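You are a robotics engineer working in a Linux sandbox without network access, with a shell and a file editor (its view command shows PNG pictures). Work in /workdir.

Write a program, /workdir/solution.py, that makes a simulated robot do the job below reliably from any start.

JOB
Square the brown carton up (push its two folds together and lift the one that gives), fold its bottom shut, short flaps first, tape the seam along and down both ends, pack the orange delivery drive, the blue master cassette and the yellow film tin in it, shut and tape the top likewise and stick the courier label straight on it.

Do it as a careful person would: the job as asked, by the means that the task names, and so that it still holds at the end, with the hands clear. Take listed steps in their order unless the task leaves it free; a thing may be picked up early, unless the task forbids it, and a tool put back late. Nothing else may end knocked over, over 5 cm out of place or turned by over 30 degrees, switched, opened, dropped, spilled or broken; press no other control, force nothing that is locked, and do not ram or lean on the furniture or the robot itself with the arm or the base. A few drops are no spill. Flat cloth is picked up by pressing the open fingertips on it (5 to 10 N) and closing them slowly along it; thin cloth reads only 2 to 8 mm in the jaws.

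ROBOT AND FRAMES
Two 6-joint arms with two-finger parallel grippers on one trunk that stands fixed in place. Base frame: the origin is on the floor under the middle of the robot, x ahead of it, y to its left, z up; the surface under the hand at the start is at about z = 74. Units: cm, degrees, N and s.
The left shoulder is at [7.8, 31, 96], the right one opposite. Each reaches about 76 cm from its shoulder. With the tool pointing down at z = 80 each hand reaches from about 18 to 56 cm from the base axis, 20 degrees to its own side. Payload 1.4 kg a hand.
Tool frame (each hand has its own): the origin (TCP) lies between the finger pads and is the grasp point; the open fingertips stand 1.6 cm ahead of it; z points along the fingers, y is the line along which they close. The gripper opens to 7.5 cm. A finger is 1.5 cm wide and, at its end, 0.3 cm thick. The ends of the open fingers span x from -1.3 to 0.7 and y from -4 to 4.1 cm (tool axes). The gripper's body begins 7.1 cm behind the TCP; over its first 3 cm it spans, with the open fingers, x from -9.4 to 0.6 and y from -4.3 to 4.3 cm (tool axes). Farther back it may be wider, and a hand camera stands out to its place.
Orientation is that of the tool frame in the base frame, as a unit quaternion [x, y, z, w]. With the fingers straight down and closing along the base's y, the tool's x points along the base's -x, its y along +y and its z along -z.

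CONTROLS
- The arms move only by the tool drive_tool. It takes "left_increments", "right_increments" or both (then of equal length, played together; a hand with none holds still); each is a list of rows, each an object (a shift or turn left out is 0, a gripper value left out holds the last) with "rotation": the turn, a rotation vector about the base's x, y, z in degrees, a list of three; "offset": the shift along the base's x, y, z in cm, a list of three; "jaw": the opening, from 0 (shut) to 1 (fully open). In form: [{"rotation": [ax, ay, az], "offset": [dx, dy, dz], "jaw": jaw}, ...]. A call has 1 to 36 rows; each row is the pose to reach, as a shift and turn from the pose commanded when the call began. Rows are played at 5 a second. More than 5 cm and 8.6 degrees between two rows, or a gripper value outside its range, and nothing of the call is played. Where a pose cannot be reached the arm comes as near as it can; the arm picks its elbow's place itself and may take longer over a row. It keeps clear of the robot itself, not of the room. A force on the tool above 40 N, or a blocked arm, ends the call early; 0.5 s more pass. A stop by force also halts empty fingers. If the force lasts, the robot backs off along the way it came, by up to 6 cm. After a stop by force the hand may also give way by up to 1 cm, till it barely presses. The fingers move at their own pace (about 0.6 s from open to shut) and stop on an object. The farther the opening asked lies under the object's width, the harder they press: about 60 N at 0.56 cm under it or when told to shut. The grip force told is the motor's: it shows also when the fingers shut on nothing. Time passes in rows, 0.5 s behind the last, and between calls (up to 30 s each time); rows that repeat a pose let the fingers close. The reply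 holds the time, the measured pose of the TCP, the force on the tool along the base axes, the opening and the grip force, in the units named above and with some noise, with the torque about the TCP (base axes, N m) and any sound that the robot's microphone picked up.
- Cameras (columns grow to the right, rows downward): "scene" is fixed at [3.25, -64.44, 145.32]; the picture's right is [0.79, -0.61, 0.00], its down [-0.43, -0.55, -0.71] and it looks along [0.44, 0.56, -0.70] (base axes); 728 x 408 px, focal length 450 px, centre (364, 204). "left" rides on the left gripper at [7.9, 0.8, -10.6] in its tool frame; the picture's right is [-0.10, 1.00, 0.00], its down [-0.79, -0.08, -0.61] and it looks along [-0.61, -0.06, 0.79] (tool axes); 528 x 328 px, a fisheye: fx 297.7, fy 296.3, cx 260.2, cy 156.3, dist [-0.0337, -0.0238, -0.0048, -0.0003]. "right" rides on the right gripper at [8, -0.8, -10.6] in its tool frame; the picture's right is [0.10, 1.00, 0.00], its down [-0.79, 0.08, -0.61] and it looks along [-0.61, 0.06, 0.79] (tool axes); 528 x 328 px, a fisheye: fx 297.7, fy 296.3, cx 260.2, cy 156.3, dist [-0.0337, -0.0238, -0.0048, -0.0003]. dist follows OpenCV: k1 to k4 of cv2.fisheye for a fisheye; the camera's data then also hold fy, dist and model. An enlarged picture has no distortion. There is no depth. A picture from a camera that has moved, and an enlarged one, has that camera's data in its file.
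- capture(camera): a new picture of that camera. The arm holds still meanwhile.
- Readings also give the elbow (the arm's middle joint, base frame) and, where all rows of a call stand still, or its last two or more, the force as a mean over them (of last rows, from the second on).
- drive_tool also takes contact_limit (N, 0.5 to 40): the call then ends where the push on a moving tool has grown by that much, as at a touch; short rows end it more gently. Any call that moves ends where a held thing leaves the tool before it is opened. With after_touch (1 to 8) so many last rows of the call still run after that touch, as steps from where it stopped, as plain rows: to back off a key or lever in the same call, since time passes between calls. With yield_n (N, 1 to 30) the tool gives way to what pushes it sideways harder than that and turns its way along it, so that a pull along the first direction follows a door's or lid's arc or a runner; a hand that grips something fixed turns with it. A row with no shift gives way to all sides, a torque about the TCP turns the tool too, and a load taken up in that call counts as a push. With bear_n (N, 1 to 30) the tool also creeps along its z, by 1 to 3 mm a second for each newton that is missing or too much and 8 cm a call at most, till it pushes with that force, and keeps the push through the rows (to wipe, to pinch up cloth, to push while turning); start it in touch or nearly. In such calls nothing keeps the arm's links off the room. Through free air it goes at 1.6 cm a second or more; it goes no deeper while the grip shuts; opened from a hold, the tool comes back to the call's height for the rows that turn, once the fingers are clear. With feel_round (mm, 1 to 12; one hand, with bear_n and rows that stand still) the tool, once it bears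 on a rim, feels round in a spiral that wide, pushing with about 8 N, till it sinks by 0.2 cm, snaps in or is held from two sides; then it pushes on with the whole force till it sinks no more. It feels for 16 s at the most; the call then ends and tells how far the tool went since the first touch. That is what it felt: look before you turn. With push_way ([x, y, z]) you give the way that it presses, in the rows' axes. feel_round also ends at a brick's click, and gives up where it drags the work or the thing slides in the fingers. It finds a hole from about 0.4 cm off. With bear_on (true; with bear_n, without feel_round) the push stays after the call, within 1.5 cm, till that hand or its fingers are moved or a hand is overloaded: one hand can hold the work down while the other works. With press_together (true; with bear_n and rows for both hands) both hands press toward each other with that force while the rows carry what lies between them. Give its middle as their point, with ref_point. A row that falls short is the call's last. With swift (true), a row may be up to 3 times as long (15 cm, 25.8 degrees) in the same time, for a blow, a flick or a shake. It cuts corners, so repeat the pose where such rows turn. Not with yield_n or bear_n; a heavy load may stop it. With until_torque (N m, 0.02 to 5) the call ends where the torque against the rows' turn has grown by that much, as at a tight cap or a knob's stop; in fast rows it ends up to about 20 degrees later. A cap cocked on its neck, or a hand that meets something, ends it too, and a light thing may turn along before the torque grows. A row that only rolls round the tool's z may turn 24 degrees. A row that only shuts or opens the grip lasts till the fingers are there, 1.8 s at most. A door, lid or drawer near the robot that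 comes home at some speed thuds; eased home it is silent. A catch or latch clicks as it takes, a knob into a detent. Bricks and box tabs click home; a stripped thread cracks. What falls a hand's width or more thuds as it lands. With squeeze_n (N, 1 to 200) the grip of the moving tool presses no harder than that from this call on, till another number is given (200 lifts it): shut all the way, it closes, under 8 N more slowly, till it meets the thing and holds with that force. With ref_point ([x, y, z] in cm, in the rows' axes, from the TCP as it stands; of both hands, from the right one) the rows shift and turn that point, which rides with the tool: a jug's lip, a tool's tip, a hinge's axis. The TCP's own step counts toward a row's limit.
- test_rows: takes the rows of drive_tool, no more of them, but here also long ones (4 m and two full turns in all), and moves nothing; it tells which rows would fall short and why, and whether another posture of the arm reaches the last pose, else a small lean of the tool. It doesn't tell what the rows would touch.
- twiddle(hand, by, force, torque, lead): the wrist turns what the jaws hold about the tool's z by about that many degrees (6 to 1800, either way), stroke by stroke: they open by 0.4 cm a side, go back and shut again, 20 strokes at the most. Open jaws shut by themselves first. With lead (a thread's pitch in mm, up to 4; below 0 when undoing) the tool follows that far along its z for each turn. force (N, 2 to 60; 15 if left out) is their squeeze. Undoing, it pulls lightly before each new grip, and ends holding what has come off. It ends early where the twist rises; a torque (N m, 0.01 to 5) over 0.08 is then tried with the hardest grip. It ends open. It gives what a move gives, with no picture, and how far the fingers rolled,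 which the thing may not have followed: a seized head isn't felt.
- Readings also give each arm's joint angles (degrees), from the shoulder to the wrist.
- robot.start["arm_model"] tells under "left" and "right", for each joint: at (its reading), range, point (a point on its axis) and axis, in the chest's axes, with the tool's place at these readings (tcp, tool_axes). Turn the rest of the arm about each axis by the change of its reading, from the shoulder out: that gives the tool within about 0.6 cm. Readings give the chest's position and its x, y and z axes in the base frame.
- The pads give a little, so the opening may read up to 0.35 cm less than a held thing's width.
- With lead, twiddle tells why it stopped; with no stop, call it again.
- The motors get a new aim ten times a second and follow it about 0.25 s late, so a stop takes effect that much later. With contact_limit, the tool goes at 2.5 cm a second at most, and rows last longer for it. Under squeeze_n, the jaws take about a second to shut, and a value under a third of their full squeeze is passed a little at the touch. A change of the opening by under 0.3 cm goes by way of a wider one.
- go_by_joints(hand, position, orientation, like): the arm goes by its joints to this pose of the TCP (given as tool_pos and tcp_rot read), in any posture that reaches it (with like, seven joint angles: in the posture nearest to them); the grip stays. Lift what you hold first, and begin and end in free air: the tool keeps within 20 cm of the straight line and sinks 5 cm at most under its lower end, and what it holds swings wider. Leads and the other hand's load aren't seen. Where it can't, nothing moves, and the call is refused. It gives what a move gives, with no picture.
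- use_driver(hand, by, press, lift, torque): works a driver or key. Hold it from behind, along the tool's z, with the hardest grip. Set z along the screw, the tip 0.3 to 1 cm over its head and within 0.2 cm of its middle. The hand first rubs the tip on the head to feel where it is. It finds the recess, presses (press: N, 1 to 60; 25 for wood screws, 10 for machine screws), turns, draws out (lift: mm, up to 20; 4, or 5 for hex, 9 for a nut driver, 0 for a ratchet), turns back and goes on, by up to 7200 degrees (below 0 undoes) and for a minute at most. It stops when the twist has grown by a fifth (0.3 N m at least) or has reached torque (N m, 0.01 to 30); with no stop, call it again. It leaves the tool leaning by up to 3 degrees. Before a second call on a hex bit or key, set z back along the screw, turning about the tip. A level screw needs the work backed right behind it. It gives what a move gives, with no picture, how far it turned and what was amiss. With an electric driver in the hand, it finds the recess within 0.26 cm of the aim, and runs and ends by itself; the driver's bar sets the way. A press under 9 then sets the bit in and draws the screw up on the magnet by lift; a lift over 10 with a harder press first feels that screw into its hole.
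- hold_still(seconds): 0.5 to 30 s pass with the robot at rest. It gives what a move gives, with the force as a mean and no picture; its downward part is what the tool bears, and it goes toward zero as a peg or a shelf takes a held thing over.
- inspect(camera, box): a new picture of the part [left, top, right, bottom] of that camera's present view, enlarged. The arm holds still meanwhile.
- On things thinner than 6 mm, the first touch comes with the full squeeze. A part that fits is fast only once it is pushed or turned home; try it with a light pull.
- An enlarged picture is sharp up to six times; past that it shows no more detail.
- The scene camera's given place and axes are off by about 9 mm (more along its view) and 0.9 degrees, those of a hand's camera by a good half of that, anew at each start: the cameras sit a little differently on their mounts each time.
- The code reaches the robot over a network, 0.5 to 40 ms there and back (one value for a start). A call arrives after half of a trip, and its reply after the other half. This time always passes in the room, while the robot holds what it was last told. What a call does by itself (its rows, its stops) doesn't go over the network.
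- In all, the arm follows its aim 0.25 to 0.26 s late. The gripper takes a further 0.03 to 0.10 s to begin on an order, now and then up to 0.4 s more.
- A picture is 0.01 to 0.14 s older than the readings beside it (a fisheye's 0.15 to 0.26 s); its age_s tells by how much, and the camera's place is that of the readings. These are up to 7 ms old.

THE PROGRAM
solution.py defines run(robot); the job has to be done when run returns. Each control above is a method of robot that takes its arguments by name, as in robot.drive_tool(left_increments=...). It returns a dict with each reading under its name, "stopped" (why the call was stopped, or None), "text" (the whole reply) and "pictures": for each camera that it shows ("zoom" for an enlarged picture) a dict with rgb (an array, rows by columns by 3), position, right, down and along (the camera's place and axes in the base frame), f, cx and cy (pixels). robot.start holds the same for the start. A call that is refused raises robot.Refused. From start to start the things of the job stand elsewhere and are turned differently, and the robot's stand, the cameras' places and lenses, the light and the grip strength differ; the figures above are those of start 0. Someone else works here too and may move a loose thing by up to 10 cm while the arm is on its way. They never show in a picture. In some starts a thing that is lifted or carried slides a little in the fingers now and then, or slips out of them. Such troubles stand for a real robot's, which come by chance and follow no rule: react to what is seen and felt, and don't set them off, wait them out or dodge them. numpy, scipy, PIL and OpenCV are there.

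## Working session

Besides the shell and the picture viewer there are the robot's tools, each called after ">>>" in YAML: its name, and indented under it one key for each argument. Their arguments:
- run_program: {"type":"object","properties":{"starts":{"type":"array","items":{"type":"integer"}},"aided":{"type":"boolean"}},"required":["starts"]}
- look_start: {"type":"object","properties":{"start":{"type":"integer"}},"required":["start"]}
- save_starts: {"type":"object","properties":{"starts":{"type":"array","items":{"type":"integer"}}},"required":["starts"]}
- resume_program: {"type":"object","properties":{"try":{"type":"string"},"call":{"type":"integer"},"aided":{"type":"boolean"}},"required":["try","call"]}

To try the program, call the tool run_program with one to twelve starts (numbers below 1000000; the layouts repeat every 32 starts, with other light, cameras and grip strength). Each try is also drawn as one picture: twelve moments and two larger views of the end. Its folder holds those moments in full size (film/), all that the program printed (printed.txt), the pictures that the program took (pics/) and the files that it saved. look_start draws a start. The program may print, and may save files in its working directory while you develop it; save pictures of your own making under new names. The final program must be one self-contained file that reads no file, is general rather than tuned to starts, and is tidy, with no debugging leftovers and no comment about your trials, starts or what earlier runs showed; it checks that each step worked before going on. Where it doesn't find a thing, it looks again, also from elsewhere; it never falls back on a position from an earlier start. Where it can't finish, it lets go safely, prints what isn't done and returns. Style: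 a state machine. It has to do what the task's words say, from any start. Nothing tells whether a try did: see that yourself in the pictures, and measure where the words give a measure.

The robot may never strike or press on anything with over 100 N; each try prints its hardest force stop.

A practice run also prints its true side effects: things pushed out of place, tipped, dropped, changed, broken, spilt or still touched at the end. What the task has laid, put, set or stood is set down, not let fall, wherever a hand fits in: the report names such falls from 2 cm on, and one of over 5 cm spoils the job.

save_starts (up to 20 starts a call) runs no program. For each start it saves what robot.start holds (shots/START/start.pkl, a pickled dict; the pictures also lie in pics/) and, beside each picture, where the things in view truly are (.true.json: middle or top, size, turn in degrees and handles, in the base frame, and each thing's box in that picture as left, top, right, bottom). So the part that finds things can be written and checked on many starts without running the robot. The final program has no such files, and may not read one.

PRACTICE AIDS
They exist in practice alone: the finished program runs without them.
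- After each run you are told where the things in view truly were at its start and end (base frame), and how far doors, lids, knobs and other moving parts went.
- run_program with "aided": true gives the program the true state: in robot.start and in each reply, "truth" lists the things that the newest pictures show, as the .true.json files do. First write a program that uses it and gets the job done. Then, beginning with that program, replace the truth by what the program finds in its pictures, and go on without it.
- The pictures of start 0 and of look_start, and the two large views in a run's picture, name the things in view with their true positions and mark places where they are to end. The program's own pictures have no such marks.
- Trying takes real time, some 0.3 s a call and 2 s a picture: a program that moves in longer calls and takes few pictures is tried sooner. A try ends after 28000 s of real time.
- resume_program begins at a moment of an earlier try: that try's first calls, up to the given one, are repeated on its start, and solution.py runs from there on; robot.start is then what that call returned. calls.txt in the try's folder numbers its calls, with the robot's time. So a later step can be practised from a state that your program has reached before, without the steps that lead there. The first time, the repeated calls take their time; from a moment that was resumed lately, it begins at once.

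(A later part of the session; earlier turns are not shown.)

```bash
cd /workdir && cat src/e_eyes.py src/z_dev.py exp/a1.py exp/r1.py tools/rrun.py tools/build.py tools/last.sh
```

```text
# ---------------------------------------------------------------- finding things

class Eyes:
    def __init__(self, arms, pilot):
        self.arms, self.pilot = arms, pilot
        self.front = None

    def lookout(self, hand, target, distance, aside=0.0):
        """A step from which the hand's camera sees the target past the fingers."""
        outward = self.pilot.outward(hand, target) + aside

        def plan(yaw, pitch, share):
            sight = vec(8.0, 0, -10.6) + share * distance * turn(Y, -28) @ Z
            return [{hand: placing(sight, target, turn(Z, outward - SIDE[hand] * yaw) @ turn(Y, -pitch) @ DOWN)}]

        return self.pilot.steps(plan, self.pilot.solids(), yaw=(0, 15, -15, 30, -30, 45), pitch=(15, 25, 5, 35, -5, -15),
                                share=(1.0, 0.85, 1.2))[0]

    def locate(self, thing, hands=HANDS, distance=None):
        corners = np.vstack(thing.parts())
        target = (corners.min(0) + corners.max(0)) / 2
        distance = distance or 23 + np.linalg.norm(corners - target, axis=1).max()
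        self.pilot.go({hand: self.lookout(hand, target, distance)[hand] for hand in hands}, dict.fromkeys(hands, OPENING))
        self.measure(thing, hands)

# ---------------- development only ----------------
import pickle, os, time, glob
np.set_printoptions(precision=2, suppress=True, linewidth=200)
_LOG = None
def log(*a):
    global _LOG
    if _LOG is None: _LOG = open('log.txt', 'a')
    print(*a, file=_LOG, flush=True)

class Spy:
    """Wraps robot: numbers calls, keeps truth, saves everything."""
    def __init__(self, robot, resume=None):
        self._r = robot; self.Refused = robot.Refused; self.start = dict(robot.start); self.n = 0
        self.T = {}; self.rec = []; self.saved = None
        if resume:
            d = glob.glob('/workdir/runs/%03d_start%s' % (resume[0], resume[2]))[0]; self.n = resume[1]
            self.rec = [r for r in pickle.load(open(d + '/rec.pkl', 'rb')) if r['n'] <= self.n]
            if 'arm_model' not in self.start: self.start['arm_model'] = self.rec[0]['reply']['arm_model']
            for r in self.rec:
                self._truth(r['reply'])
            for r in self.rec[::-1]:
                if 'left_tool_pos' in r['reply']:
                    for k, v in r['reply'].items(): self.start.setdefault(k, v)
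                    break
            self.saved = next((r['state'] for r in self.rec[::-1] if 'state' in r), None); self.exact = 'state' in self.rec[-1]
        else:
            self.rec.append(dict(n=0, name='start', args={}, reply=self._strip(self.start)))
        self._truth(self.start)
    def _strip(self, r):
        r = dict(r); r['pictures'] = {c: {k: v for k, v in p.items() if k != 'rgb'} for c, p in r.get('pictures', {}).items()}
        return r
    def _truth(self, r):
        self.fresh = set()
        for t in r.get('truth', []) or []:
            n = t['name'].replace('brown carton ', '').replace('brown ', ''); self.T[n] = t; self.fresh.add(n)
    def __getattr__(self, name):
        f = getattr(self._r, name)
        def call(**k):
            try: r = f(**k)
            except self.Refused as e:
                self.n += 1; log('REFUSED', name, e); raise
            self.n += 1; self._truth(r)
            self.rec.append(dict(n=self.n, name=name, args=k, reply=self._strip(r)))
            for c, p in r.get('pictures', {}).items():
                os.makedirs('my', exist_ok=True); cv2.imwrite('my/%03d_%s.png' % (self.n, k.get('camera', c)), p['rgb'][:, :, ::-1])
            if r.get('stopped'): log('  #%d stopped: %s' % (self.n, r['stopped']))
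            for line in r['text'].split('\n'):
                if not line.startswith(('t:', 'left_', 'right_', 'chest', 'taken', 'stops so far')) and 'joints allow' not in line and 'times; it' not in line and line != r.get('stopped'): log('  #%d' % self.n, line[:200])
            return r
        return call
    def save(self):
        pickle.dump(self.rec, open('rec.pkl', 'wb'))
    def carton(self):
        T = self.T
        def a(n): return ('%d' % T[n]['now'] + ('' if n in self.fresh else '?')) if n in T else '-'
        if 'left wall' not in T: return ''
        try: B, th = true_box(T, self.fresh)
        except Exception: return 'box?'
        return ('box %s y%.0f r%.0f p%.0f th%.0f bot %s top %s' % (','.join('%.1f' % x for x in B.p), heading(B.R[:, 0]) - 90, math.degrees(math.asin(B.R[2, 0])), math.degrees(math.atan2(B.R[2, 1], B.R[2, 2])), th,
            '/'.join(a(w + ' bottom flap') for w in ('left', 'right', 'front', 'back')), '/'.join(a(w + ' top flap') for w in ('left', 'right', 'front', 'back')))).replace('/-', '/0', 2 * ('right top flap' not in T)).replace('/0?', '/0').replace(' 0?', ' 0').replace(' bot 0/0/0/0', '').replace(' top 0/0/0/0', '')

def proj(p,P):
    d=P-p['position']; z=d@p['along']; return p['cx']+p['f']*(d@p['right'])/z, p['cy']+p['f']*(d@p['down'])/z
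def snap(s,c,cm=22):
    sc=s.rec[0]['reply']['pictures']['scene']; c=np.array(c,float)
    w=min(203,cm*sc['f']/((c-sc['position'])@sc['along']))
    u,v=proj(sc,c); u=min(max(u,w*1.78),728-w*1.78); v=min(max(v,w),408-w)
    return s.inspect(camera='scene',box=[int(u-w*1.78),int(v-w),int(u+w*1.78),int(v+w)])

def true_box(T, names=None):
    """Carton frame from truth: x to left wall, y front->back, z to top; origin at centre. Returns pose, shear angle."""
    names = names if names is not None else T
    th = next((T[w]['now'] if w != 'back wall' else 180 - T[w]['now'] for w in ('left wall', 'right wall', 'back wall') if w in names), T['left wall']['now'])
    d = vec(-math.cos(math.radians(th)), math.sin(math.radians(th)), 0); n = vec(d[1], -d[0], 0)
    mid = {'front': -6.5 * d - .175 * Y, 'back': 6.5 * d + .175 * Y, 'left': 10 * X + .175 * n, 'right': -10 * X - .175 * n}
    a, b = [], []
    for k, m in mid.items():
        w = 'carton' if k == 'front' else k + ' wall'
        if w in names: a.append(m); b.append(T[w]['centre'])
        for e, sg in (('top', 1), ('bottom', -1)):
            f = '%s %s flap' % (k, e)
            if f in names: a.append(m + sg * (4.8 if k in ('front', 'back') else 4.45) * Z); b.append(T[f]['pivot'])
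    a, b = np.array(a), np.array(b)
    R = Rotation.align_vectors(b - b.mean(0), a - a.mean(0))[0].as_matrix()
    return Pose(b.mean(0) - R @ a.mean(0), R), th


def f1(v, n=1): return ','.join('%.*f' % (n, x) for x in v)
TRUE_NAME = {'delivery drive': 'orange delivery drive', 'film tin': 'yellow film tin', 'master cassette': 'blue master cassette', 'tape gun': 'red tape gun'}
def true_values(T, fresh, thing, lying=None):
    if thing.name == 'carton':
        try: B, th = true_box(T, fresh); assert len([n for n in fresh if 'flap' in n or 'wall' in n]) > 3
        except Exception: B, th = true_box(T)
        if thing.lying if lying is None else lying: return vec(*(B @ (-6.5 * spoke(180 - th)))[:2], heading(B.R[:, 0]), th)
        return vec(*B.p[:2], heading(B.R[:, 0]), th if B.R[2, 2] > 0 else 180 - th)
    if thing.name == 'label feeder':
        t = T.setdefault('label0', T['courier label']); return vec(*t['centre'][:2], t['yaw'] + 90)
    t = T[TRUE_NAME[thing.name]]; p = np.array(t['centre'], float)
    if thing.name == 'tape gun': p = p + turn(Z, t['yaw']) @ vec(3.4, .85, 0)
    return vec(*p[:2], t.get('yaw', 0))

def status(job, tag=''):
    A = job.arms; s = A.robot; t = '#%d t%.0f %s ' % (s.n, A.reading['t'], tag)
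    try: B, th = true_box(s.T, s.fresh)
    except Exception: B = Pose()
    if abs(B.R[2, 2]) > 0.97: B = Pose(B.p + 4.98 * Z, turn(Z, wrap(heading(B.R[:, 0]) - 30, 180) + 30))
    for h in HANDS:
        gun = A.load[h][0] > 3; pt = Gun.TAPING_HOLD.inv() @ Gun.ROLLER if gun else TIP; p = B.inv() @ (A.pose(h) @ pt)
        if np.linalg.norm(p) < 25: t += '%s[%s] F%s w%.1f| ' % (h[0].upper(), f1(p), f1(B.R.T @ A.push(h, pt), 1 if gun else 0), A.width(h))
        if gun and 'red tape gun' in s.fresh:
            g = s.T['red tape gun']; c = np.array(g['centre']); E = A.pose(h) @ Gun.TAPING_HOLD.inv()
            R = Rotation.align_vectors([unit(c - g['handles'][0])], [E.R @ unit(vec(9.35, 1.75, 0))])[0].as_matrix() @ E.R
            t += 'true %s a%.0f| ' % (f1(B.inv() @ (c + R @ vec(14.1, -5, 0))), heading((-R[2, 0], R[:, 0] @ B.R[:, 0])))
    log(t, s.carton())

def snapshot(job, state):
    A = job.arms; s, r, mv = A.robot, A.reading, A.__dict__.pop('move', None); A.robot = A.reading = None
    def enc(o):
        if isinstance(o, Pose): return ('Pose', o.__dict__)
        if isinstance(o, Thing): return ('Thing', o.name)
        if isinstance(o, dict): return {k: enc(v) for k, v in o.items()}
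        if isinstance(o, list): return [enc(v) for v in o]
        return o
    plain = lambda o: {k: enc(v) for k, v in o.__dict__.items() if not isinstance(v, (Arms, Pilot, Eyes)) and k not in ('robot', 'reading', 'model') and not callable(v)}
    d = dict(state=state, job=plain(job), arms=plain(A), pilot=plain(job.pilot), eyes=plain(job.eyes), bias={h: A.model[h].bias for h in HANDS},
             things={t.name: {k: v for k, v in t.__dict__.items() if k in ('values', 'lying', 'floored', 'upper', 'base')} for t in all_things(job)})
    s.rec[-1]['state'] = pickle.dumps(d); A.robot, A.reading = s, r
    if mv: A.move = mv
def all_things(job): return [v for v in job.__dict__.values() if isinstance(v, Thing)] + job.items
def restore(job, saved):
    d = pickle.loads(saved); names = {t.name: t for t in all_things(job)}
    def dec(o):
        if isinstance(o, tuple) and len(o) == 2 and isinstance(o[0], str): return Pose(**o[1]) if o[0] == 'Pose' else names[o[1]]
        if isinstance(o, dict): return {k: dec(v) for k, v in o.items()}
        if isinstance(o, list): return [dec(v) for v in o]
        return o
    for k, o in (('job', job), ('arms', job.arms), ('pilot', job.pilot), ('eyes', job.eyes)): o.__dict__.update(dec(d[k]))
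    for h in HANDS: job.arms.model[h].bias = d['bias'][h]
    for n, v in d['things'].items(): names[n].__dict__.update(v)
    if not job.arms.robot.exact: [job.arms.take_as_read(h) for h in HANDS]
    return d['state']

def trace_moves(job, states):
    A = job.arms; inner = A.move
    def move(*a, **k):
        import sys; f = sys._getframe(1).f_code.co_name
        for part in ([[x] for x in a] if f + '+' in states and a else [a]):
            try: inner(*part, **k)
            finally:
                if f in states or f + '+' in states: status(job, f[:5])
    A.move = move

def drive(job, state, until=None):
    """Plain loop over the states, without retries."""
    while state:
        t0 = time.process_time(); name = state.__name__; state = state()
        status(job, '== %s cpu%.0f' % (name, time.process_time() - t0)); snapshot(job, state and state.__name__)
        if not REPLICA: job.arms.robot.save()
        if until and until(job, name): break

_choose = Pilot.choose
def _logged_choose(self, plan, *a, **k):
    import sys; choice, room = _choose(self, plan, *a, **k)
    if room < float(OPT.get('room', 0)): log('  ROOM %.1f' % room, plan.__qualname__.replace('.<locals>', '')[4:], {n: v if isinstance(v, str) else np.round(v).tolist() for n, v in choice.items()})
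    return choice, room
Pilot.choose = _logged_choose
OPT = {}
import json
def aided(s):
    job=Job(s); E=job.eyes
    c=s.rec[0]['reply']['truth']; c=[t for t in c if t['name']=='yellow film tin'][0]['centre']
    def tin(n):
        for cam in ('scene','left','right'):
            for t in json.load(open('/workdir/shots/%s/pics/000_%s.true.json'%(n,cam)))['things']:
                if t['name']=='yellow film tin': return t['centre']
    L=json.load(open('/workdir/tools/layouts.json')); lay=L[min(L,key=lambda n:np.linalg.norm(np.subtract(tin(n),c)))]
    def measure(thing,hands=()):
        for h in hands: s.capture(camera=h)
        thing.values=true_values(s.T,s.fresh,thing)
    def survey(*a):
        job.gun.values=vec(*lay['gun'])+(3.4,1,0); f=lay['feeder']; job.feeder.values=vec(*(vec(*f[:2],0)-3.3*spoke(f[2]+90))[:2],f[2]+90)
        for t in [job.carton]+job.items: measure(t)
        E.locate(job.gun,['right']); E.front=lay['table'][0]
    sh=s.T.get('yellow t-shirt',{}).get('centre',[lay['table'][0]+26,56.3])
    def bare(p): return np.min([p[...,0]-lay['table'][0],lay['table'][0]+41-p[...,0],np.maximum(sh[1]-10-p[...,1],sh[0]-14-p[...,0])],0)
    E.measure,E.survey,E.bare_table=measure,survey,bare
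    return job
def main(s):
    job=aided(s); trace_moves(job,OPT.get('t','').split(','))
    _d=job.drag
    def drag(item,way):
        _d(item,way); t=s.T[TRUE_NAME[item.name]]
        log('  drag',item.name,[f1(w[:2],0) for w in way],'->',f1(t['centre'][:2]),t['yaw'])
    job.drag=drag
    def until(job,name):
        if name=='plan': log('  flat',f1(job.flat_place.p[:2]),'tape',f1(job.tape_place.p[:2]),'%.0f'%heading(job.tape_place.R[:,0]),'pack',f1(job.pack_place.p[:2]),'%.0f'%heading(job.pack_place.R[:,0]))
        if name=='pack':
            B,_=true_box(s.T,s.fresh); log('  ',[f1(B.inv()@s.T[TRUE_NAME[t.name]]['centre'])+' t%.0f'%s.T[TRUE_NAME[t.name]]['tilt'] for t in job.items if t not in job.unpacked])
        if name in OPT.get('v','').split(','): snap(s,true_box(s.T)[0].p,18)
        return name==OPT.get('u')
    drive(job,getattr(job,OPT.get('s') or restore(job,s.saved)) if s.saved else job.survey,until)
def main(s):
    job=Job(s); E=job.eyes; R=s._r; lay=R.lay; m=R.m
    def measure(thing,hands=None): thing.values=true_values(s.T,s.fresh,thing)
    def survey(*a):
        for t in all_things(job): measure(t)
        E.front=lay['table'][0]
    sh=R.T0.get('yellow t-shirt',{}).get('centre',[lay['table'][0]+26,56.3])
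    def bare(p): return np.min([p[...,0]-lay['table'][0],lay['table'][0]+41-p[...,0],np.maximum(sh[1]-10-p[...,1],sh[0]-14-p[...,0])],0)
    E.measure,E.survey,E.bare_table=measure,survey,bare
    trace_moves(job,OPT.get('t','').split(','))
    def drag(item,way):
        b=m.body(TRUE_NAME[item.name]); R.d.qpos[m.jnt_qposadr[b.jntadr[0]]:][:2]=way[-1][:2]/100; s.hold_still(seconds=.1); measure(item)
    job.drag=drag
    tape=job.tape
    def taped():
        for w in('left','right','front','back'):
            j=w+(' top flap' if job.carton.floored else ' bottom flap')
            if w in('front','back'): m.joint(j).range[:]=(1.555,1.575)
        q=R.d.joint('left wall').qpos[0]; m.joint('left wall').range[:]=(q-.01,q+.01)
        return tape()
    job.tape=taped
    def until(job,name):
        if name=='plan': log('  flat',f1(job.flat_place.p[:2]),'tape',f1(job.tape_place.p[:2]),'%.0f'%heading(job.tape_place.R[:,0]),'pack',f1(job.pack_place.p[:2]),'%.0f'%heading(job.pack_place.R[:,0]))
        if name=='clear': log('  ',[f1(t.values[:2],0) for t in job.items])
        if name=='pack':
            B,_=true_box(s.T); log('  ',[f1(B.inv()@s.T[TRUE_NAME[t.name]]['centre'])+' t%.0f'%s.T[TRUE_NAME[t.name]]['tilt'] for t in job.items if t not in job.unpacked])
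        if name in OPT.get('v','').split(','): snap(s,true_box(s.T)[0].p,25)
        return name==OPT.get('u')
    drive(job,job.survey,until); log('! done t%.0f n%d'%(job.arms.reading['t'],s.n))
# rrun.py exp.py start[:seed[:err]] ... [-q] [k=v]
import sys; exec(open('/workdir/tools/replica.py').read())
os.chdir('/workdir/tmp'); quiet='-q' in sys.argv; PAR={a.split('=')[0]:float(a.split('=')[1]) for a in sys.argv if '=' in a and a[0]!='-'}; OPT={a[1:].split('=')[0]:a.split('=')[1] for a in sys.argv if '=' in a and a[0]=='-'}
OUT=[]
def log(*a): OUT.append(' '.join(str(x) for x in a))
def snap(s,c,cm=22,az=-150,el=25):
    if not quiet: s._r.view(c,az,el,span=cm*1.2)
RESUME=None; REPLICA=True
exec(compile(open('/workdir/'+sys.argv[1]).read(),sys.argv[1],'exec'))
def one(a):
    OUT.clear(); v=a.split(':'); R=Replica(int(v[0]),int(v[1]) if len(v)>1 else 0,float(v[2]) if len(v)>2 else float(len(v)>1),**PAR)
    s=Spy(R)
    try: main(s)
    except Exception as e:
        import traceback; log('!',repr(e),['%s:%d'%(f.name,f.lineno) for f in traceback.extract_tb(sys.exc_info()[2])[3:]])
    if R.frames: mont(R.frames,'/workdir/tmp/a.png',cols=min(4,len(R.frames)))
    return '\n'.join(['== %s %s'%(a,' '.join('%s %.3g'%kv for kv in R.P.items()))]+OUT) if not quiet else a+' '+' ; '.join(l.strip() for l in OUT if l.startswith('!') or 'stopped' in l or ('-h' in sys.argv and 'HIT' in l) or 'ROOM' in l)
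import multiprocessing as mp
with mp.Pool(2) as p:
    for o in p.imap(one,[a for a in sys.argv[2:] if a[0].isdigit()]): print(o,flush=True)
import sys,glob
# build.py exp/file.py [run call]
src=''.join(open(f).read()+'\n\n' for f in sorted(glob.glob('/workdir/src/*.py')))
OPT={a[1:].split('=')[0]:a.split('=')[1] for a in sys.argv if a[0]=='-'}; sys.argv=[a for a in sys.argv if a[0]!='-']
res=(int(sys.argv[2].split(':')[0]),int(sys.argv[3]),(sys.argv[2]+':*').split(':')[1]) if len(sys.argv)>3 else None
src+='\nREPLICA=False\nRESUME=%r\nOPT=%r\n'%(res,OPT)+open(sys.argv[1]).read()+'''

def run(robot):
    s = Spy(robot, RESUME)
    try: main(s)
    except Exception:
        import traceback, sys; log('!', repr(sys.exc_info()[1]), ['%s:%d' % (f.name, f.lineno) for f in traceback.extract_tb(sys.exc_info()[2])[2:]])
    finally: s.save()
'''
open('/workdir/solution.py','w').write(src); compile(src,'solution.py','exec')
#!/bin/bash
# last.sh [cols] [scale]: log of the newest run, montage of its pictures
cd /workdir; d=$(ls -d runs/* | tail -1); date +%H:%M; echo $d; cat $d/log.txt
ls $d/my/*.png >/dev/null 2>&1 && python3 tools/mont.py tmp/a.png $d/my/*.png -c ${1:-2} -s ${2:-1}
true
```

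```bash
cd /workdir && cat tools/replica.py | cut -c1-260
```

```text
"""My own rough MuJoCo stand-in for the robot, built from measurements. SI inside."""
exec(open('/workdir/tools/lib.py').read())
import mujoco
def S(v): return ' '.join('%.6g'%x for x in np.ravel(v))
def Q(R): return S(Rotation.from_matrix(R).as_quat(scalar_first=True))
def box(c,h,extra=''): return '<geom type="box" pos="%s" size="%s" %s/>'%(S(np.array(c)/100),S(np.array(h)/100),extra)
def cyl(a,b,r,extra='',t='cylinder'): return '<geom type="%s" fromto="%s" size="%g" %s/>'%(t,S(np.r_[a,b]/100),r/100,extra)
LAY=json.load(open('/workdir/tools/layouts.json'))
class Replica:
    class Refused(Exception): pass
    def __init__(s,start,seed=0,err=1.0,**P):
        rng=s.rng=np.random.default_rng(seed*100+start); U=lambda a,b:(a+b)/2+min(err,1)*rng.uniform(-1,1)*(b-a)/2
        s.P=P=dict(dict(mu=U(0.9,1.4),tor=U(0.0005,0.0015),fr=U(0.7,1.6),crease=U(0.85,1.2),mass=0.07,mut=U(0.35,0.5)),**P)
        d,T=load_start(start); lay=LAY[str(start)]; s.T0=T; s.lay=lay
        s.M={h:ArmModel(d['arm_model'][h],Pose(d['chest position'])) for h in HANDS}
        meshes='';body='';act='';eq='';ex=''
        for sg,nm in((1,'p'),(-1,'n')):
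            th=lambda z:min(0.5+(1.38-z)*0.3,2.0)
            for k,prof in enumerate(([(0.65,1.38),(-1.3,1.38),(-4.6,-3.7),(0.8,-3.7)],[(0.8,-3.7),(-4.6,-3.7),(-10,-6),(-10,-7.1),(1.0,-7.1)])):
                meshes+='<mesh name="f%s%d" vertex="%s"/>'%(nm,k,S(np.array([(x,sg*y,z) for x,z in prof for y in(0,th(z))])/100))
        for h in HANDS:
            M=s.M[h]; p=M.points; bit=2 if h=='left' else 4; cc='contype="%d" conaffinity="%d" rgba=".35 .35 .4 1" '%(bit,7-bit); n=lambda t:cc+'name="%s_%s"'%(h,t)
            links=['',cyl(p[1],p[2],3.3,n('upper'),'capsule'),cyl(p[2]+6*unit(np.cross(p[3]-p[2],M.axes[2])),p[3],3.0,n('fore'),'capsule'),
                   cyl(p[3]-3*M.axes[3],p[3]+3*M.axes[3],3.2,n('j4'))+cyl(p[4]-0.5*unit(p[4]-p[5]-((p[4]-p[5])@M.axes[5])*M.axes[5]),p[4]+4.5*unit(p[4]-p[5]-((p[4]-p[5])@M.axes[5])*M.axes[5]),2.9,n('j5')),'','']
            for k in range(6):
                kp,kv,fl=(80,5,0.55) if k<3 else (10,0.9,0.05)
                body+='<body gravcomp="1"><inertial pos="%s" mass="%g" diaginertia=".001 .001 .001"/><joint name="%s%d" pos="%s" axis="%s" armature="%g" damping="%g" frictionloss="%g" range="%s"/>%s'%(S((p[k]+p[min(k+1,5)])/200),1 if k<3 else .4,h,k,S(p[k]/100
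                act+='<position name="%s%d" joint="%s%d" kp="%g"/>'%(h,k,h,k,kp)
            E=Pose(err*rng.normal(0,0.2,3),from_rotvec(err*rng.normal(0,2.0,3))); s.__dict__['E'+h]=E; W=M.tool@E
            body+='<body name="%s_tool" gravcomp="1" pos="%s" quat="%s"><inertial pos="-.04 0 -.1" mass=".4" diaginertia=".001 .001 .001"/>'%(h,S(W.p/100),Q(W.R))+box((-4.4,0,-8.4),(5,4.3,1.3),n('body'))+cyl((-4.4,0,-9),(-4.4,0,-20),2.9,n('motor'))+cyl((-2,0,-
            for sg,nm in((1,'p'),(-1,'n')):
                body+='<body gravcomp="1"><inertial pos="0 0 -.04" mass=".08" diaginertia="1e-4 1e-4 1e-4"/><joint name="%sf%s" type="slide" axis="0 %d 0" range="0 .0375" armature="2" damping="150"/>'%(h,nm,sg)+''.join('<geom type="mesh" mesh="f%s%d" %s priori
                act+='<position name="%sf%s" joint="%sf%s" kp="20000" forcerange="-60 60"/>'%(h,nm,h,nm)
            eq+='<joint joint1="%sfp" joint2="%sfn"/>'%(h,h)
            body+='</body>'*7
        c=lay['carton']; Rz=turn(Z,c[2]+90); R=Rz@np.array([Y,Z,X]).T
        den='density="%g" rgba=".8 .55 .3 1" friction="%g"'%(P['mass']/(2*33*22.5*.35e-6),P['mut']); s.cre=[]
        def hinge(n,ax,l,rg=''):
            Mf=(0.0205*9/16 if 'flap' in n else 0.0028)*l*P['crease']; s.cre.append((n,Mf)); return '<joint name="%s" axis="%s" stiffness="%g" damping="0.04" armature="2e-4" %s/>'%(n,ax,Mf/math.radians(9),rg or 'range="-2.74 %g"'%(1.58 if l==20 else 2.74))
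        def wall(n,l):   # wall along local -x from its hinge, outside is -y
            hz=4.8 if l==20 else 4.45; t=box((-l/2,-.175,0),(l/2,.175,hz),den+' name="%s wall"'%n)
            for e,sg in(('top',1),('bottom',-1)):
                f='%s %s flap'%(n,e); t+='<body name="%s" pos="%s">'%(f,S(vec(-l/2,-.175,sg*hz)/100))+hinge(f,'%d 0 0'%-sg,l)+box((0,0,sg*3.32),(l/2-P.get('slot',.3),.175,3.32),den.replace('.55 .3','.62 .35' if sg>0 else '.45 .3')+' name="%s"'%f)+'</body>'
            return t
        body+='<body name="carton" pos="%s" quat="%s"><freejoint name="carton"/>'%(S(vec(c[0],c[1],74.36)/100+R@X*.1),Q(R))+wall('front',20)
        body+='<body>'+hinge('left wall','0 0 -1',18,'range=".035 3.1"')+'<body pos="-.13 0 0" euler="0 0 3.14159265">'+wall('left',13)+'</body><body pos="-.13 0 0">'+hinge('back wall','0 0 1',9)+'<body pos="-.2 0 0" euler="0 0 3.14159265">'+wall('back',20)+'<
        body+='<body pos="-.2 0 0">'+hinge('right wall','0 0 -1',9)+wall('right',13)+'</body></body>'
        eq+='<joint joint1="left wall" joint2="right wall" solimp=".999 .9999 .001"/><joint joint1="left wall" joint2="back wall" solimp=".999 .9999 .001"/>'
        s.items=[n for n in T if n.split()[0] in('orange','blue') or 'tin' in n.split()]
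        for n in s.items:
            t=T[n]; hh=np.array(t['size'])/2; e='name="%s" mass=".08" rgba=".2 .4 1 1" friction=".3"'%n
            body+='<body name="%s" pos="%s" quat="%s"><freejoint/>'%(n,S(np.array(t['centre'])/100),Q(turn(Z,t['yaw'])))+(cyl((0,0,-hh[2]),(0,0,hh[2]),hh[0],e) if 'tin' in n else box((0,0,0),hh,e))+'</body>'
        g=lay['gun']; e=lambda n,m:'name="gun_%s" mass="%g" rgba="1 .2 .2 1" friction=".5"'%(n,m)
        body+='<body name="red tape gun" pos="%s" quat="%s"><freejoint/>'%(S(vec(g[0],g[1],76.9)/100),Q(turn(Z,g[2])))+box((-9.35,-1.7,0),(6,1,1.6),e('handle',.08))+cyl((3.4,.85,-2.4),(3.4,.85,2.5),5.4,e('roll',.2))+cyl((14.1,-5,-2.5),(14.1,-5,2.5),1.25,e('rol
        f=lay['feeder'];l=lay['leaflet'];tx,ty=lay['table']
        world=box((tx+45,ty+80,72),(45,80,2),'name="table" rgba=".7 .7 .7 1" friction="%g"'%P['mut'])+box((1,0,82),(13,40,2.5),'name="stand" contype="0" conaffinity="7" rgba=".2 .2 .2 1"')
        world+=box((f[0],f[1],77.7),(6,5.9,3.75),'name="feeder" rgba=".2 .2 .2 1" euler="0 0 %g"'%math.radians(f[2]))
        L=Pose((l[0],l[1],87.2),turn(Z,l[2]+90)); world+=box(L@vec(0,0,0),(.2,21,16.2),'name="leaflet" rgba="1 1 .9 1" quat="%s"'%Q(L.R@turn(Y,35)))
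        xml='<mujoco><compiler angle="radian"/><option timestep="0.002" integrator="implicitfast" cone="elliptic" impratio="10"><flag multiccd="enable"/></option><default><geom solref=".004 1" solimp=".98 .999 .0005"/><equality solref=".004 1"/></default><asse
        s.m=m=mujoco.MjModel.from_xml_string(xml); s.d=mujoco.MjData(m)
        s.ci=np.array([m.joint(n).qposadr[0] for n,_ in s.cre])
        s.isflap=np.array(['flap' in n for n,_ in s.cre]); s.rest=np.zeros(len(s.cre))
        for w in('left','back','right'): s.d.joint(w+' wall').qpos=0.035; m.qpos_spring[m.joint(w+' wall').qposadr[0]]=0.035
        s.qi={h:[m.joint(h+str(k)).qposadr[0] for k in range(6)] for h in HANDS}; s.ai={h:[m.actuator(h+str(k)).id for k in range(6)] for h in HANDS}
        s.cmd={h:s.M[h].tool for h in HANDS}; s.q={h:s.M[h].at.copy() for h in HANDS}; s.jaw={h:1. for h in HANDS}; s.jc=dict(s.jaw)
        for h in HANDS:
            for n in'pn': s.d.joint(h+'f'+n).qpos=.0375
        s.hits={}; s.frames=[]; s.n=0; s.names=[m.geom(i).name for i in range(m.ngeom)]
        s._run(0.1,s.q); s.start=dict(s._reply(),arm_model=d['arm_model'],pictures=d['pictures'])
    def put(s,B,th,flaps={}):
        d=vec(-math.cos(math.radians(th)),math.sin(math.radians(th)),0); s.d.joint('carton').qpos[:]=np.r_[B@(10*X-6.5*d)/100,Rotation.from_matrix(B.R).as_quat(scalar_first=True)]
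        for n,a in [(w+' wall',th) for w in('left','back','right')]+list(flaps.items()):
            s.d.joint(n).qpos=math.radians(a); s.m.qpos_spring[s.m.joint(n).qposadr[0]]=math.radians(a); s.rest[[c[0] for c in s.cre].index(n)]=math.radians(a)
        s._run(0.3,{}); s.hits={}
    def _run(s,dt,q1):
        n=max(1,int(round(dt/0.02))); q0=dict(s.q); m,d=s.m,s.d
        for i in range(n):
            for h in HANDS:
                d.ctrl[s.ai[h]]=np.radians(q0[h]+(q1.get(h,q0[h])-q0[h])*(i+1)/n-s.M[h].at)
                s.jc[h]+=np.clip(s.jaw[h]-(0.1 if s.jaw[h]==0 else 0)-s.jc[h],-.033,.033); d.ctrl[s.ai[h][5]+1:s.ai[h][5]+3]=s.jc[h]*.0375
            for _ in range(5):
                mujoco.mj_step(m,d,2); th=d.qpos[s.ci]; y=math.radians(9); k=9/70
                s.rest=np.maximum(s.rest,0.64*th-0.2); m.qpos_spring[s.ci]=np.where(s.isflap,np.clip(s.rest,th-0.28,th+0.28),np.clip(m.qpos_spring[s.ci],(th-y)/(1+k),(th+y)/(1+k)))
        s.q.update(q1); f=np.zeros(6)
        for i,(a,b) in enumerate(d.contact.geom[:d.ncon]):
            a,b=sorted((s.names[a],s.names[b])); arm=[x for x in(a,b) if x.startswith(('left_','right_'))]; ab=a+'|'+b
            if any('finger' not in x for x in arm) or len(arm)==2 or any(k in ab for k in('leaflet','feeder','stand')) or ('table' not in ab and 'handle' not in ab and ('gun' in ab or a in s.items or b in s.items)):
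                mujoco.mj_contactForce(m,d,i,f); key=ab.replace('fingerp','finger').replace('fingern','finger')
                if f[0]>0.05: s.hits[key]=max(s.hits.get(key,0),f[0])
    def _joints(s,h): return np.degrees(s.d.qpos[s.qi[h]])+s.M[h].at
    def _force(s,h):
        q=s._joints(h); P,pts,ax=s.M[h].chain(q); J=np.vstack([np.cross(ax,P.p-pts).T/100,ax.T])
        return np.linalg.solve(J@J.T+1e-5*np.eye(6),J@s.d.qfrc_constraint[[s.m.joint(h+str(k)).dofadr[0] for k in range(6)]])
    def _reply(s,stopped=None,text=''):
        d=s.d; r={'stopped':stopped,'t':d.time,'pictures':{},'chest position':[0,0,96],'chest axes':np.eye(3).tolist()}
        for h in HANDS:
            q=s._joints(h); P=s.M[h].chain(q)[0]; F=s._force(h)
            r.update({h+'_tool_pos':P.p.tolist(),h+'_tcp_rot':Rotation.from_matrix(P.R).as_quat().tolist(),h+'_force':F[:3].tolist(),h+'_wrist_torque':F[3:].tolist(),h+'_width':200*d.joint(h+'fp').qpos[0],h+'_joint angles':np.insert(q,2,0).tolist()})
        T=[]
        for n,_ in s.cre:
            a=math.degrees(d.joint(n).qpos[0]); T.append(dict(name=n,centre=d.geom(n).xpos*100,pivot=d.joint(n).xanchor*100,now=180-a if n=='back wall' else a))
        R=d.geom('front wall').xmat.reshape(3,3); T.append(dict(name='carton',centre=d.geom('front wall').xpos*100,yaw=heading(-R[:,0])))
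        for n in s.items+['red tape gun']:
            R=d.body(n).xmat.reshape(3,3); T.append(dict(name=n,centre=d.body(n).xpos*100,yaw=heading(R[:,0]),tilt=math.degrees(math.acos(min(1,R[2,2]))),R=R.copy(),handles=[d.body(n).xpos*100+R@vec(-9.35,-1.7,0)]))
        T.append(s.T0['courier label']); r['truth']=T
        if s.hits: text+='\nHIT '+', '.join('%s %.1f'%kv for kv in s.hits.items()); s.hits={}
        r['text']='t: '+text; return r
    def drive_tool(s,left_increments=None,right_increments=None,contact_limit=None,squeeze_n=None,**k):
        rows={h:r for h,r in zip(HANDS,(left_increments,right_increments)) if r}; c0=dict(s.cmd); n=len(next(iter(rows.values()))); text=''
        P={h:[c0[h]]+[Pose(c0[h].p+r['offset'],from_rotvec(r['rotation'])@c0[h].R) for r in rows[h]] for h in rows}
        for h in rows:
            if squeeze_n: s.m.actuator_forcerange[s.ai[h][5]+1:s.ai[h][5]+3,0]=-min(60,squeeze_n)
            for a,b in zip(P[h],P[h][1:]):
                if a.gap(b)[0]>5 or a.gap(b)[1]>8.6 or n>36: raise s.Refused('row too long %s'%(a.gap(b),))
        for i in range(n):
            q={}
            for h in rows:
                q[h],miss=s.M[h].solve(P[h][i+1],2.0); s.cmd[h]=P[h][i+1]; s.jaw[h]=rows[h][i].get('jaw',s.jaw[h])
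                if miss>3 and h not in text: text+='\n%s hand out of reach row %d %s'%(h,i,q[h].round())
                if body_gap(s.M[h],q[h])<0 and 'BODY' not in text: text+='\nBODY %s row %d'%(h,i)
            s._run(max(0.2,max(np.abs(q[h]-s.q[h]).max() for h in q)/90),q)
            for h in rows:
                if np.linalg.norm(s._force(h)[:3])>40:
                    for g in HANDS: s.q[g]=s._joints(g); s.cmd[g]=s.M[g].chain(s.q[g])[0]
                    s._run(0.5,{}); return s._reply('force stop %s q%s'%(h,s.q[h].round()),text)
        s._run(0.5,{}); return s._reply(None,text)
    def hold_still(s,seconds): s._run(seconds,{}); return s._reply()
    def view(s,at,az=-130,el=30,w=360,h=280,span=30):
        at=np.array(at,float); b=turn(Z,az)@turn(Y,-el)@X; r=unit(np.cross(Z,b)); up=np.cross(b,r); eye=at+120*b
        xs,ys=np.meshgrid(np.linspace(-1,1,w),np.linspace(1,-1,h)*h/w); v=(-b+(xs[...,None]*r+ys[...,None]*up)*span/120).reshape(-1,3); v/=np.linalg.norm(v,axis=1)[:,None]
        gid=np.zeros(len(v),np.int32); dist=np.zeros(len(v)); nrm=np.zeros(len(v)*3)
        for i,nm in enumerate(s.names): s.m.geom_group[i]=1 if nm.endswith(('upper','fore','stand')) else 0
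        mujoco.mj_multiRay(s.m,s.d,eye/100,v.ravel(),np.array([1,0,0,0,0,0],np.uint8),1,-1,gid,dist,nrm,len(v),10.)
        sh=0.45+0.55*np.abs(nrm.reshape(-1,3)@unit(b+0.6*Z+.4*r)); im=(s.m.geom_rgba[gid,:3]*sh[:,None]*255*(gid>=0)[:,None]).reshape(h,w,3).astype(np.uint8)
        g=gid.reshape(h,w); im[1:,1:][(g[1:,1:]!=g[:-1,1:])|(g[1:,1:]!=g[1:,:-1])]//=2
        s.frames.append(im[:,:,::-1].copy())
```

```bash
cd /workdir && python3 -c "
import json
L=json.load(open('tools/layouts.json'))
for k,v in L.items(): print(k,v)
"
```

```text
0 {'carton': [39.50010266294887, -16.163159914622227, -121.0], 'feeder': [61.37540230041636, 12.497831166763014, -97.0], 'table': [21, -54], 'leaflet': [70.7, -20, -90], 'gun': [41.6, -41.85, 3]}
1 {'carton': [37.992354272097984, -11.944794428244233, -103.0], 'feeder': [61.37540230041636, 11.197831166763013, -97.0], 'table': [22, -54], 'leaflet': [70.7, -20, -90], 'gun': [45.6, -39.85, 3]}
2 {'carton': [39.368693836893556, -20.98814875769838, -83.0], 'feeder': [60.73936970537729, 8.829669684742598, -79.0], 'table': [21, -66], 'leaflet': [71.7, -25, -90], 'gun': [42.6, -57.85, 3]}
3 {'carton': [37.67699196054675, -13.760980454275854, -84.0], 'feeder': [62.00197589671079, 20.398342255478905, -76.0], 'table': [27, -59], 'leaflet': [76.7, -24, -90], 'gun': [47.6, -44.85, 3]}
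4 {'carton': [45.98976901109126, -0.9070228102746737, -86.0], 'feeder': [71.59798972916302, 21.615168339118252, -88.0], 'table': [34, -48], 'leaflet': [84.7, -16, -90], 'gun': [55.6, -38.85, 3]}
5 {'carton': [52.094244045969205, -6.419811016220364, -93.0], 'feeder': [64.8676128742199, 22.497308815549587, -57.0], 'table': [28, -50], 'leaflet': [77.7, -19, -90], 'gun': [48.1, -37, 1]}
6 {'carton': [47.08401773198533, -2.8339458804598356, -85.0], 'feeder': [65.36602035278725, 25.353375215596046, -116.0], 'table': [28, -43], 'leaflet': [76.7, -8, -90], 'gun': [50.1, -31.9, 6]}
7 {'carton': [38.52283417048019, -2.7986022194185116, -79.0], 'feeder': [62.591961365857415, 22.430196363355613, -86.0], 'table': [26, -46], 'leaflet': [76.7, -11, -90], 'gun': [48.7, -35.6, 4]}
8 {'carton': [50.76612038450025, -12.14107073965495, -113.0], 'feeder': [79.53766601639305, 13.710587275985397, -113.0], 'table': [38, -55], 'leaflet': [87.7, -22, -90], 'gun': [58.6, -42.85, 3]}
9 {'carton': [49.197441473480204, -4.346577886150504, -92.0], 'feeder': [64.53549718315607, 19.38598957640176, -53.0], 'table': [30, -52], 'leaflet': [78.7, -19, -90], 'gun': [48.6, -39.85, 3]}
10 {'carton': [42.54670900730082, -16.06351539803219, -70.0], 'feeder': [59.397989729163015, 7.4848316608817465, -92.0], 'table': [27, -55], 'leaflet': [74.7, -26, -90], 'gun': [45.9, -45, 0]}
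11 {'carton': [41.55688847041409, -15.387039989430587, -105.0], 'feeder': [65.32794666229262, 15.121199111965579, -50.0], 'table': [29, -54], 'leaflet': [78.7, -20, -90], 'gun': [50.6, -41.85, 3]}
```

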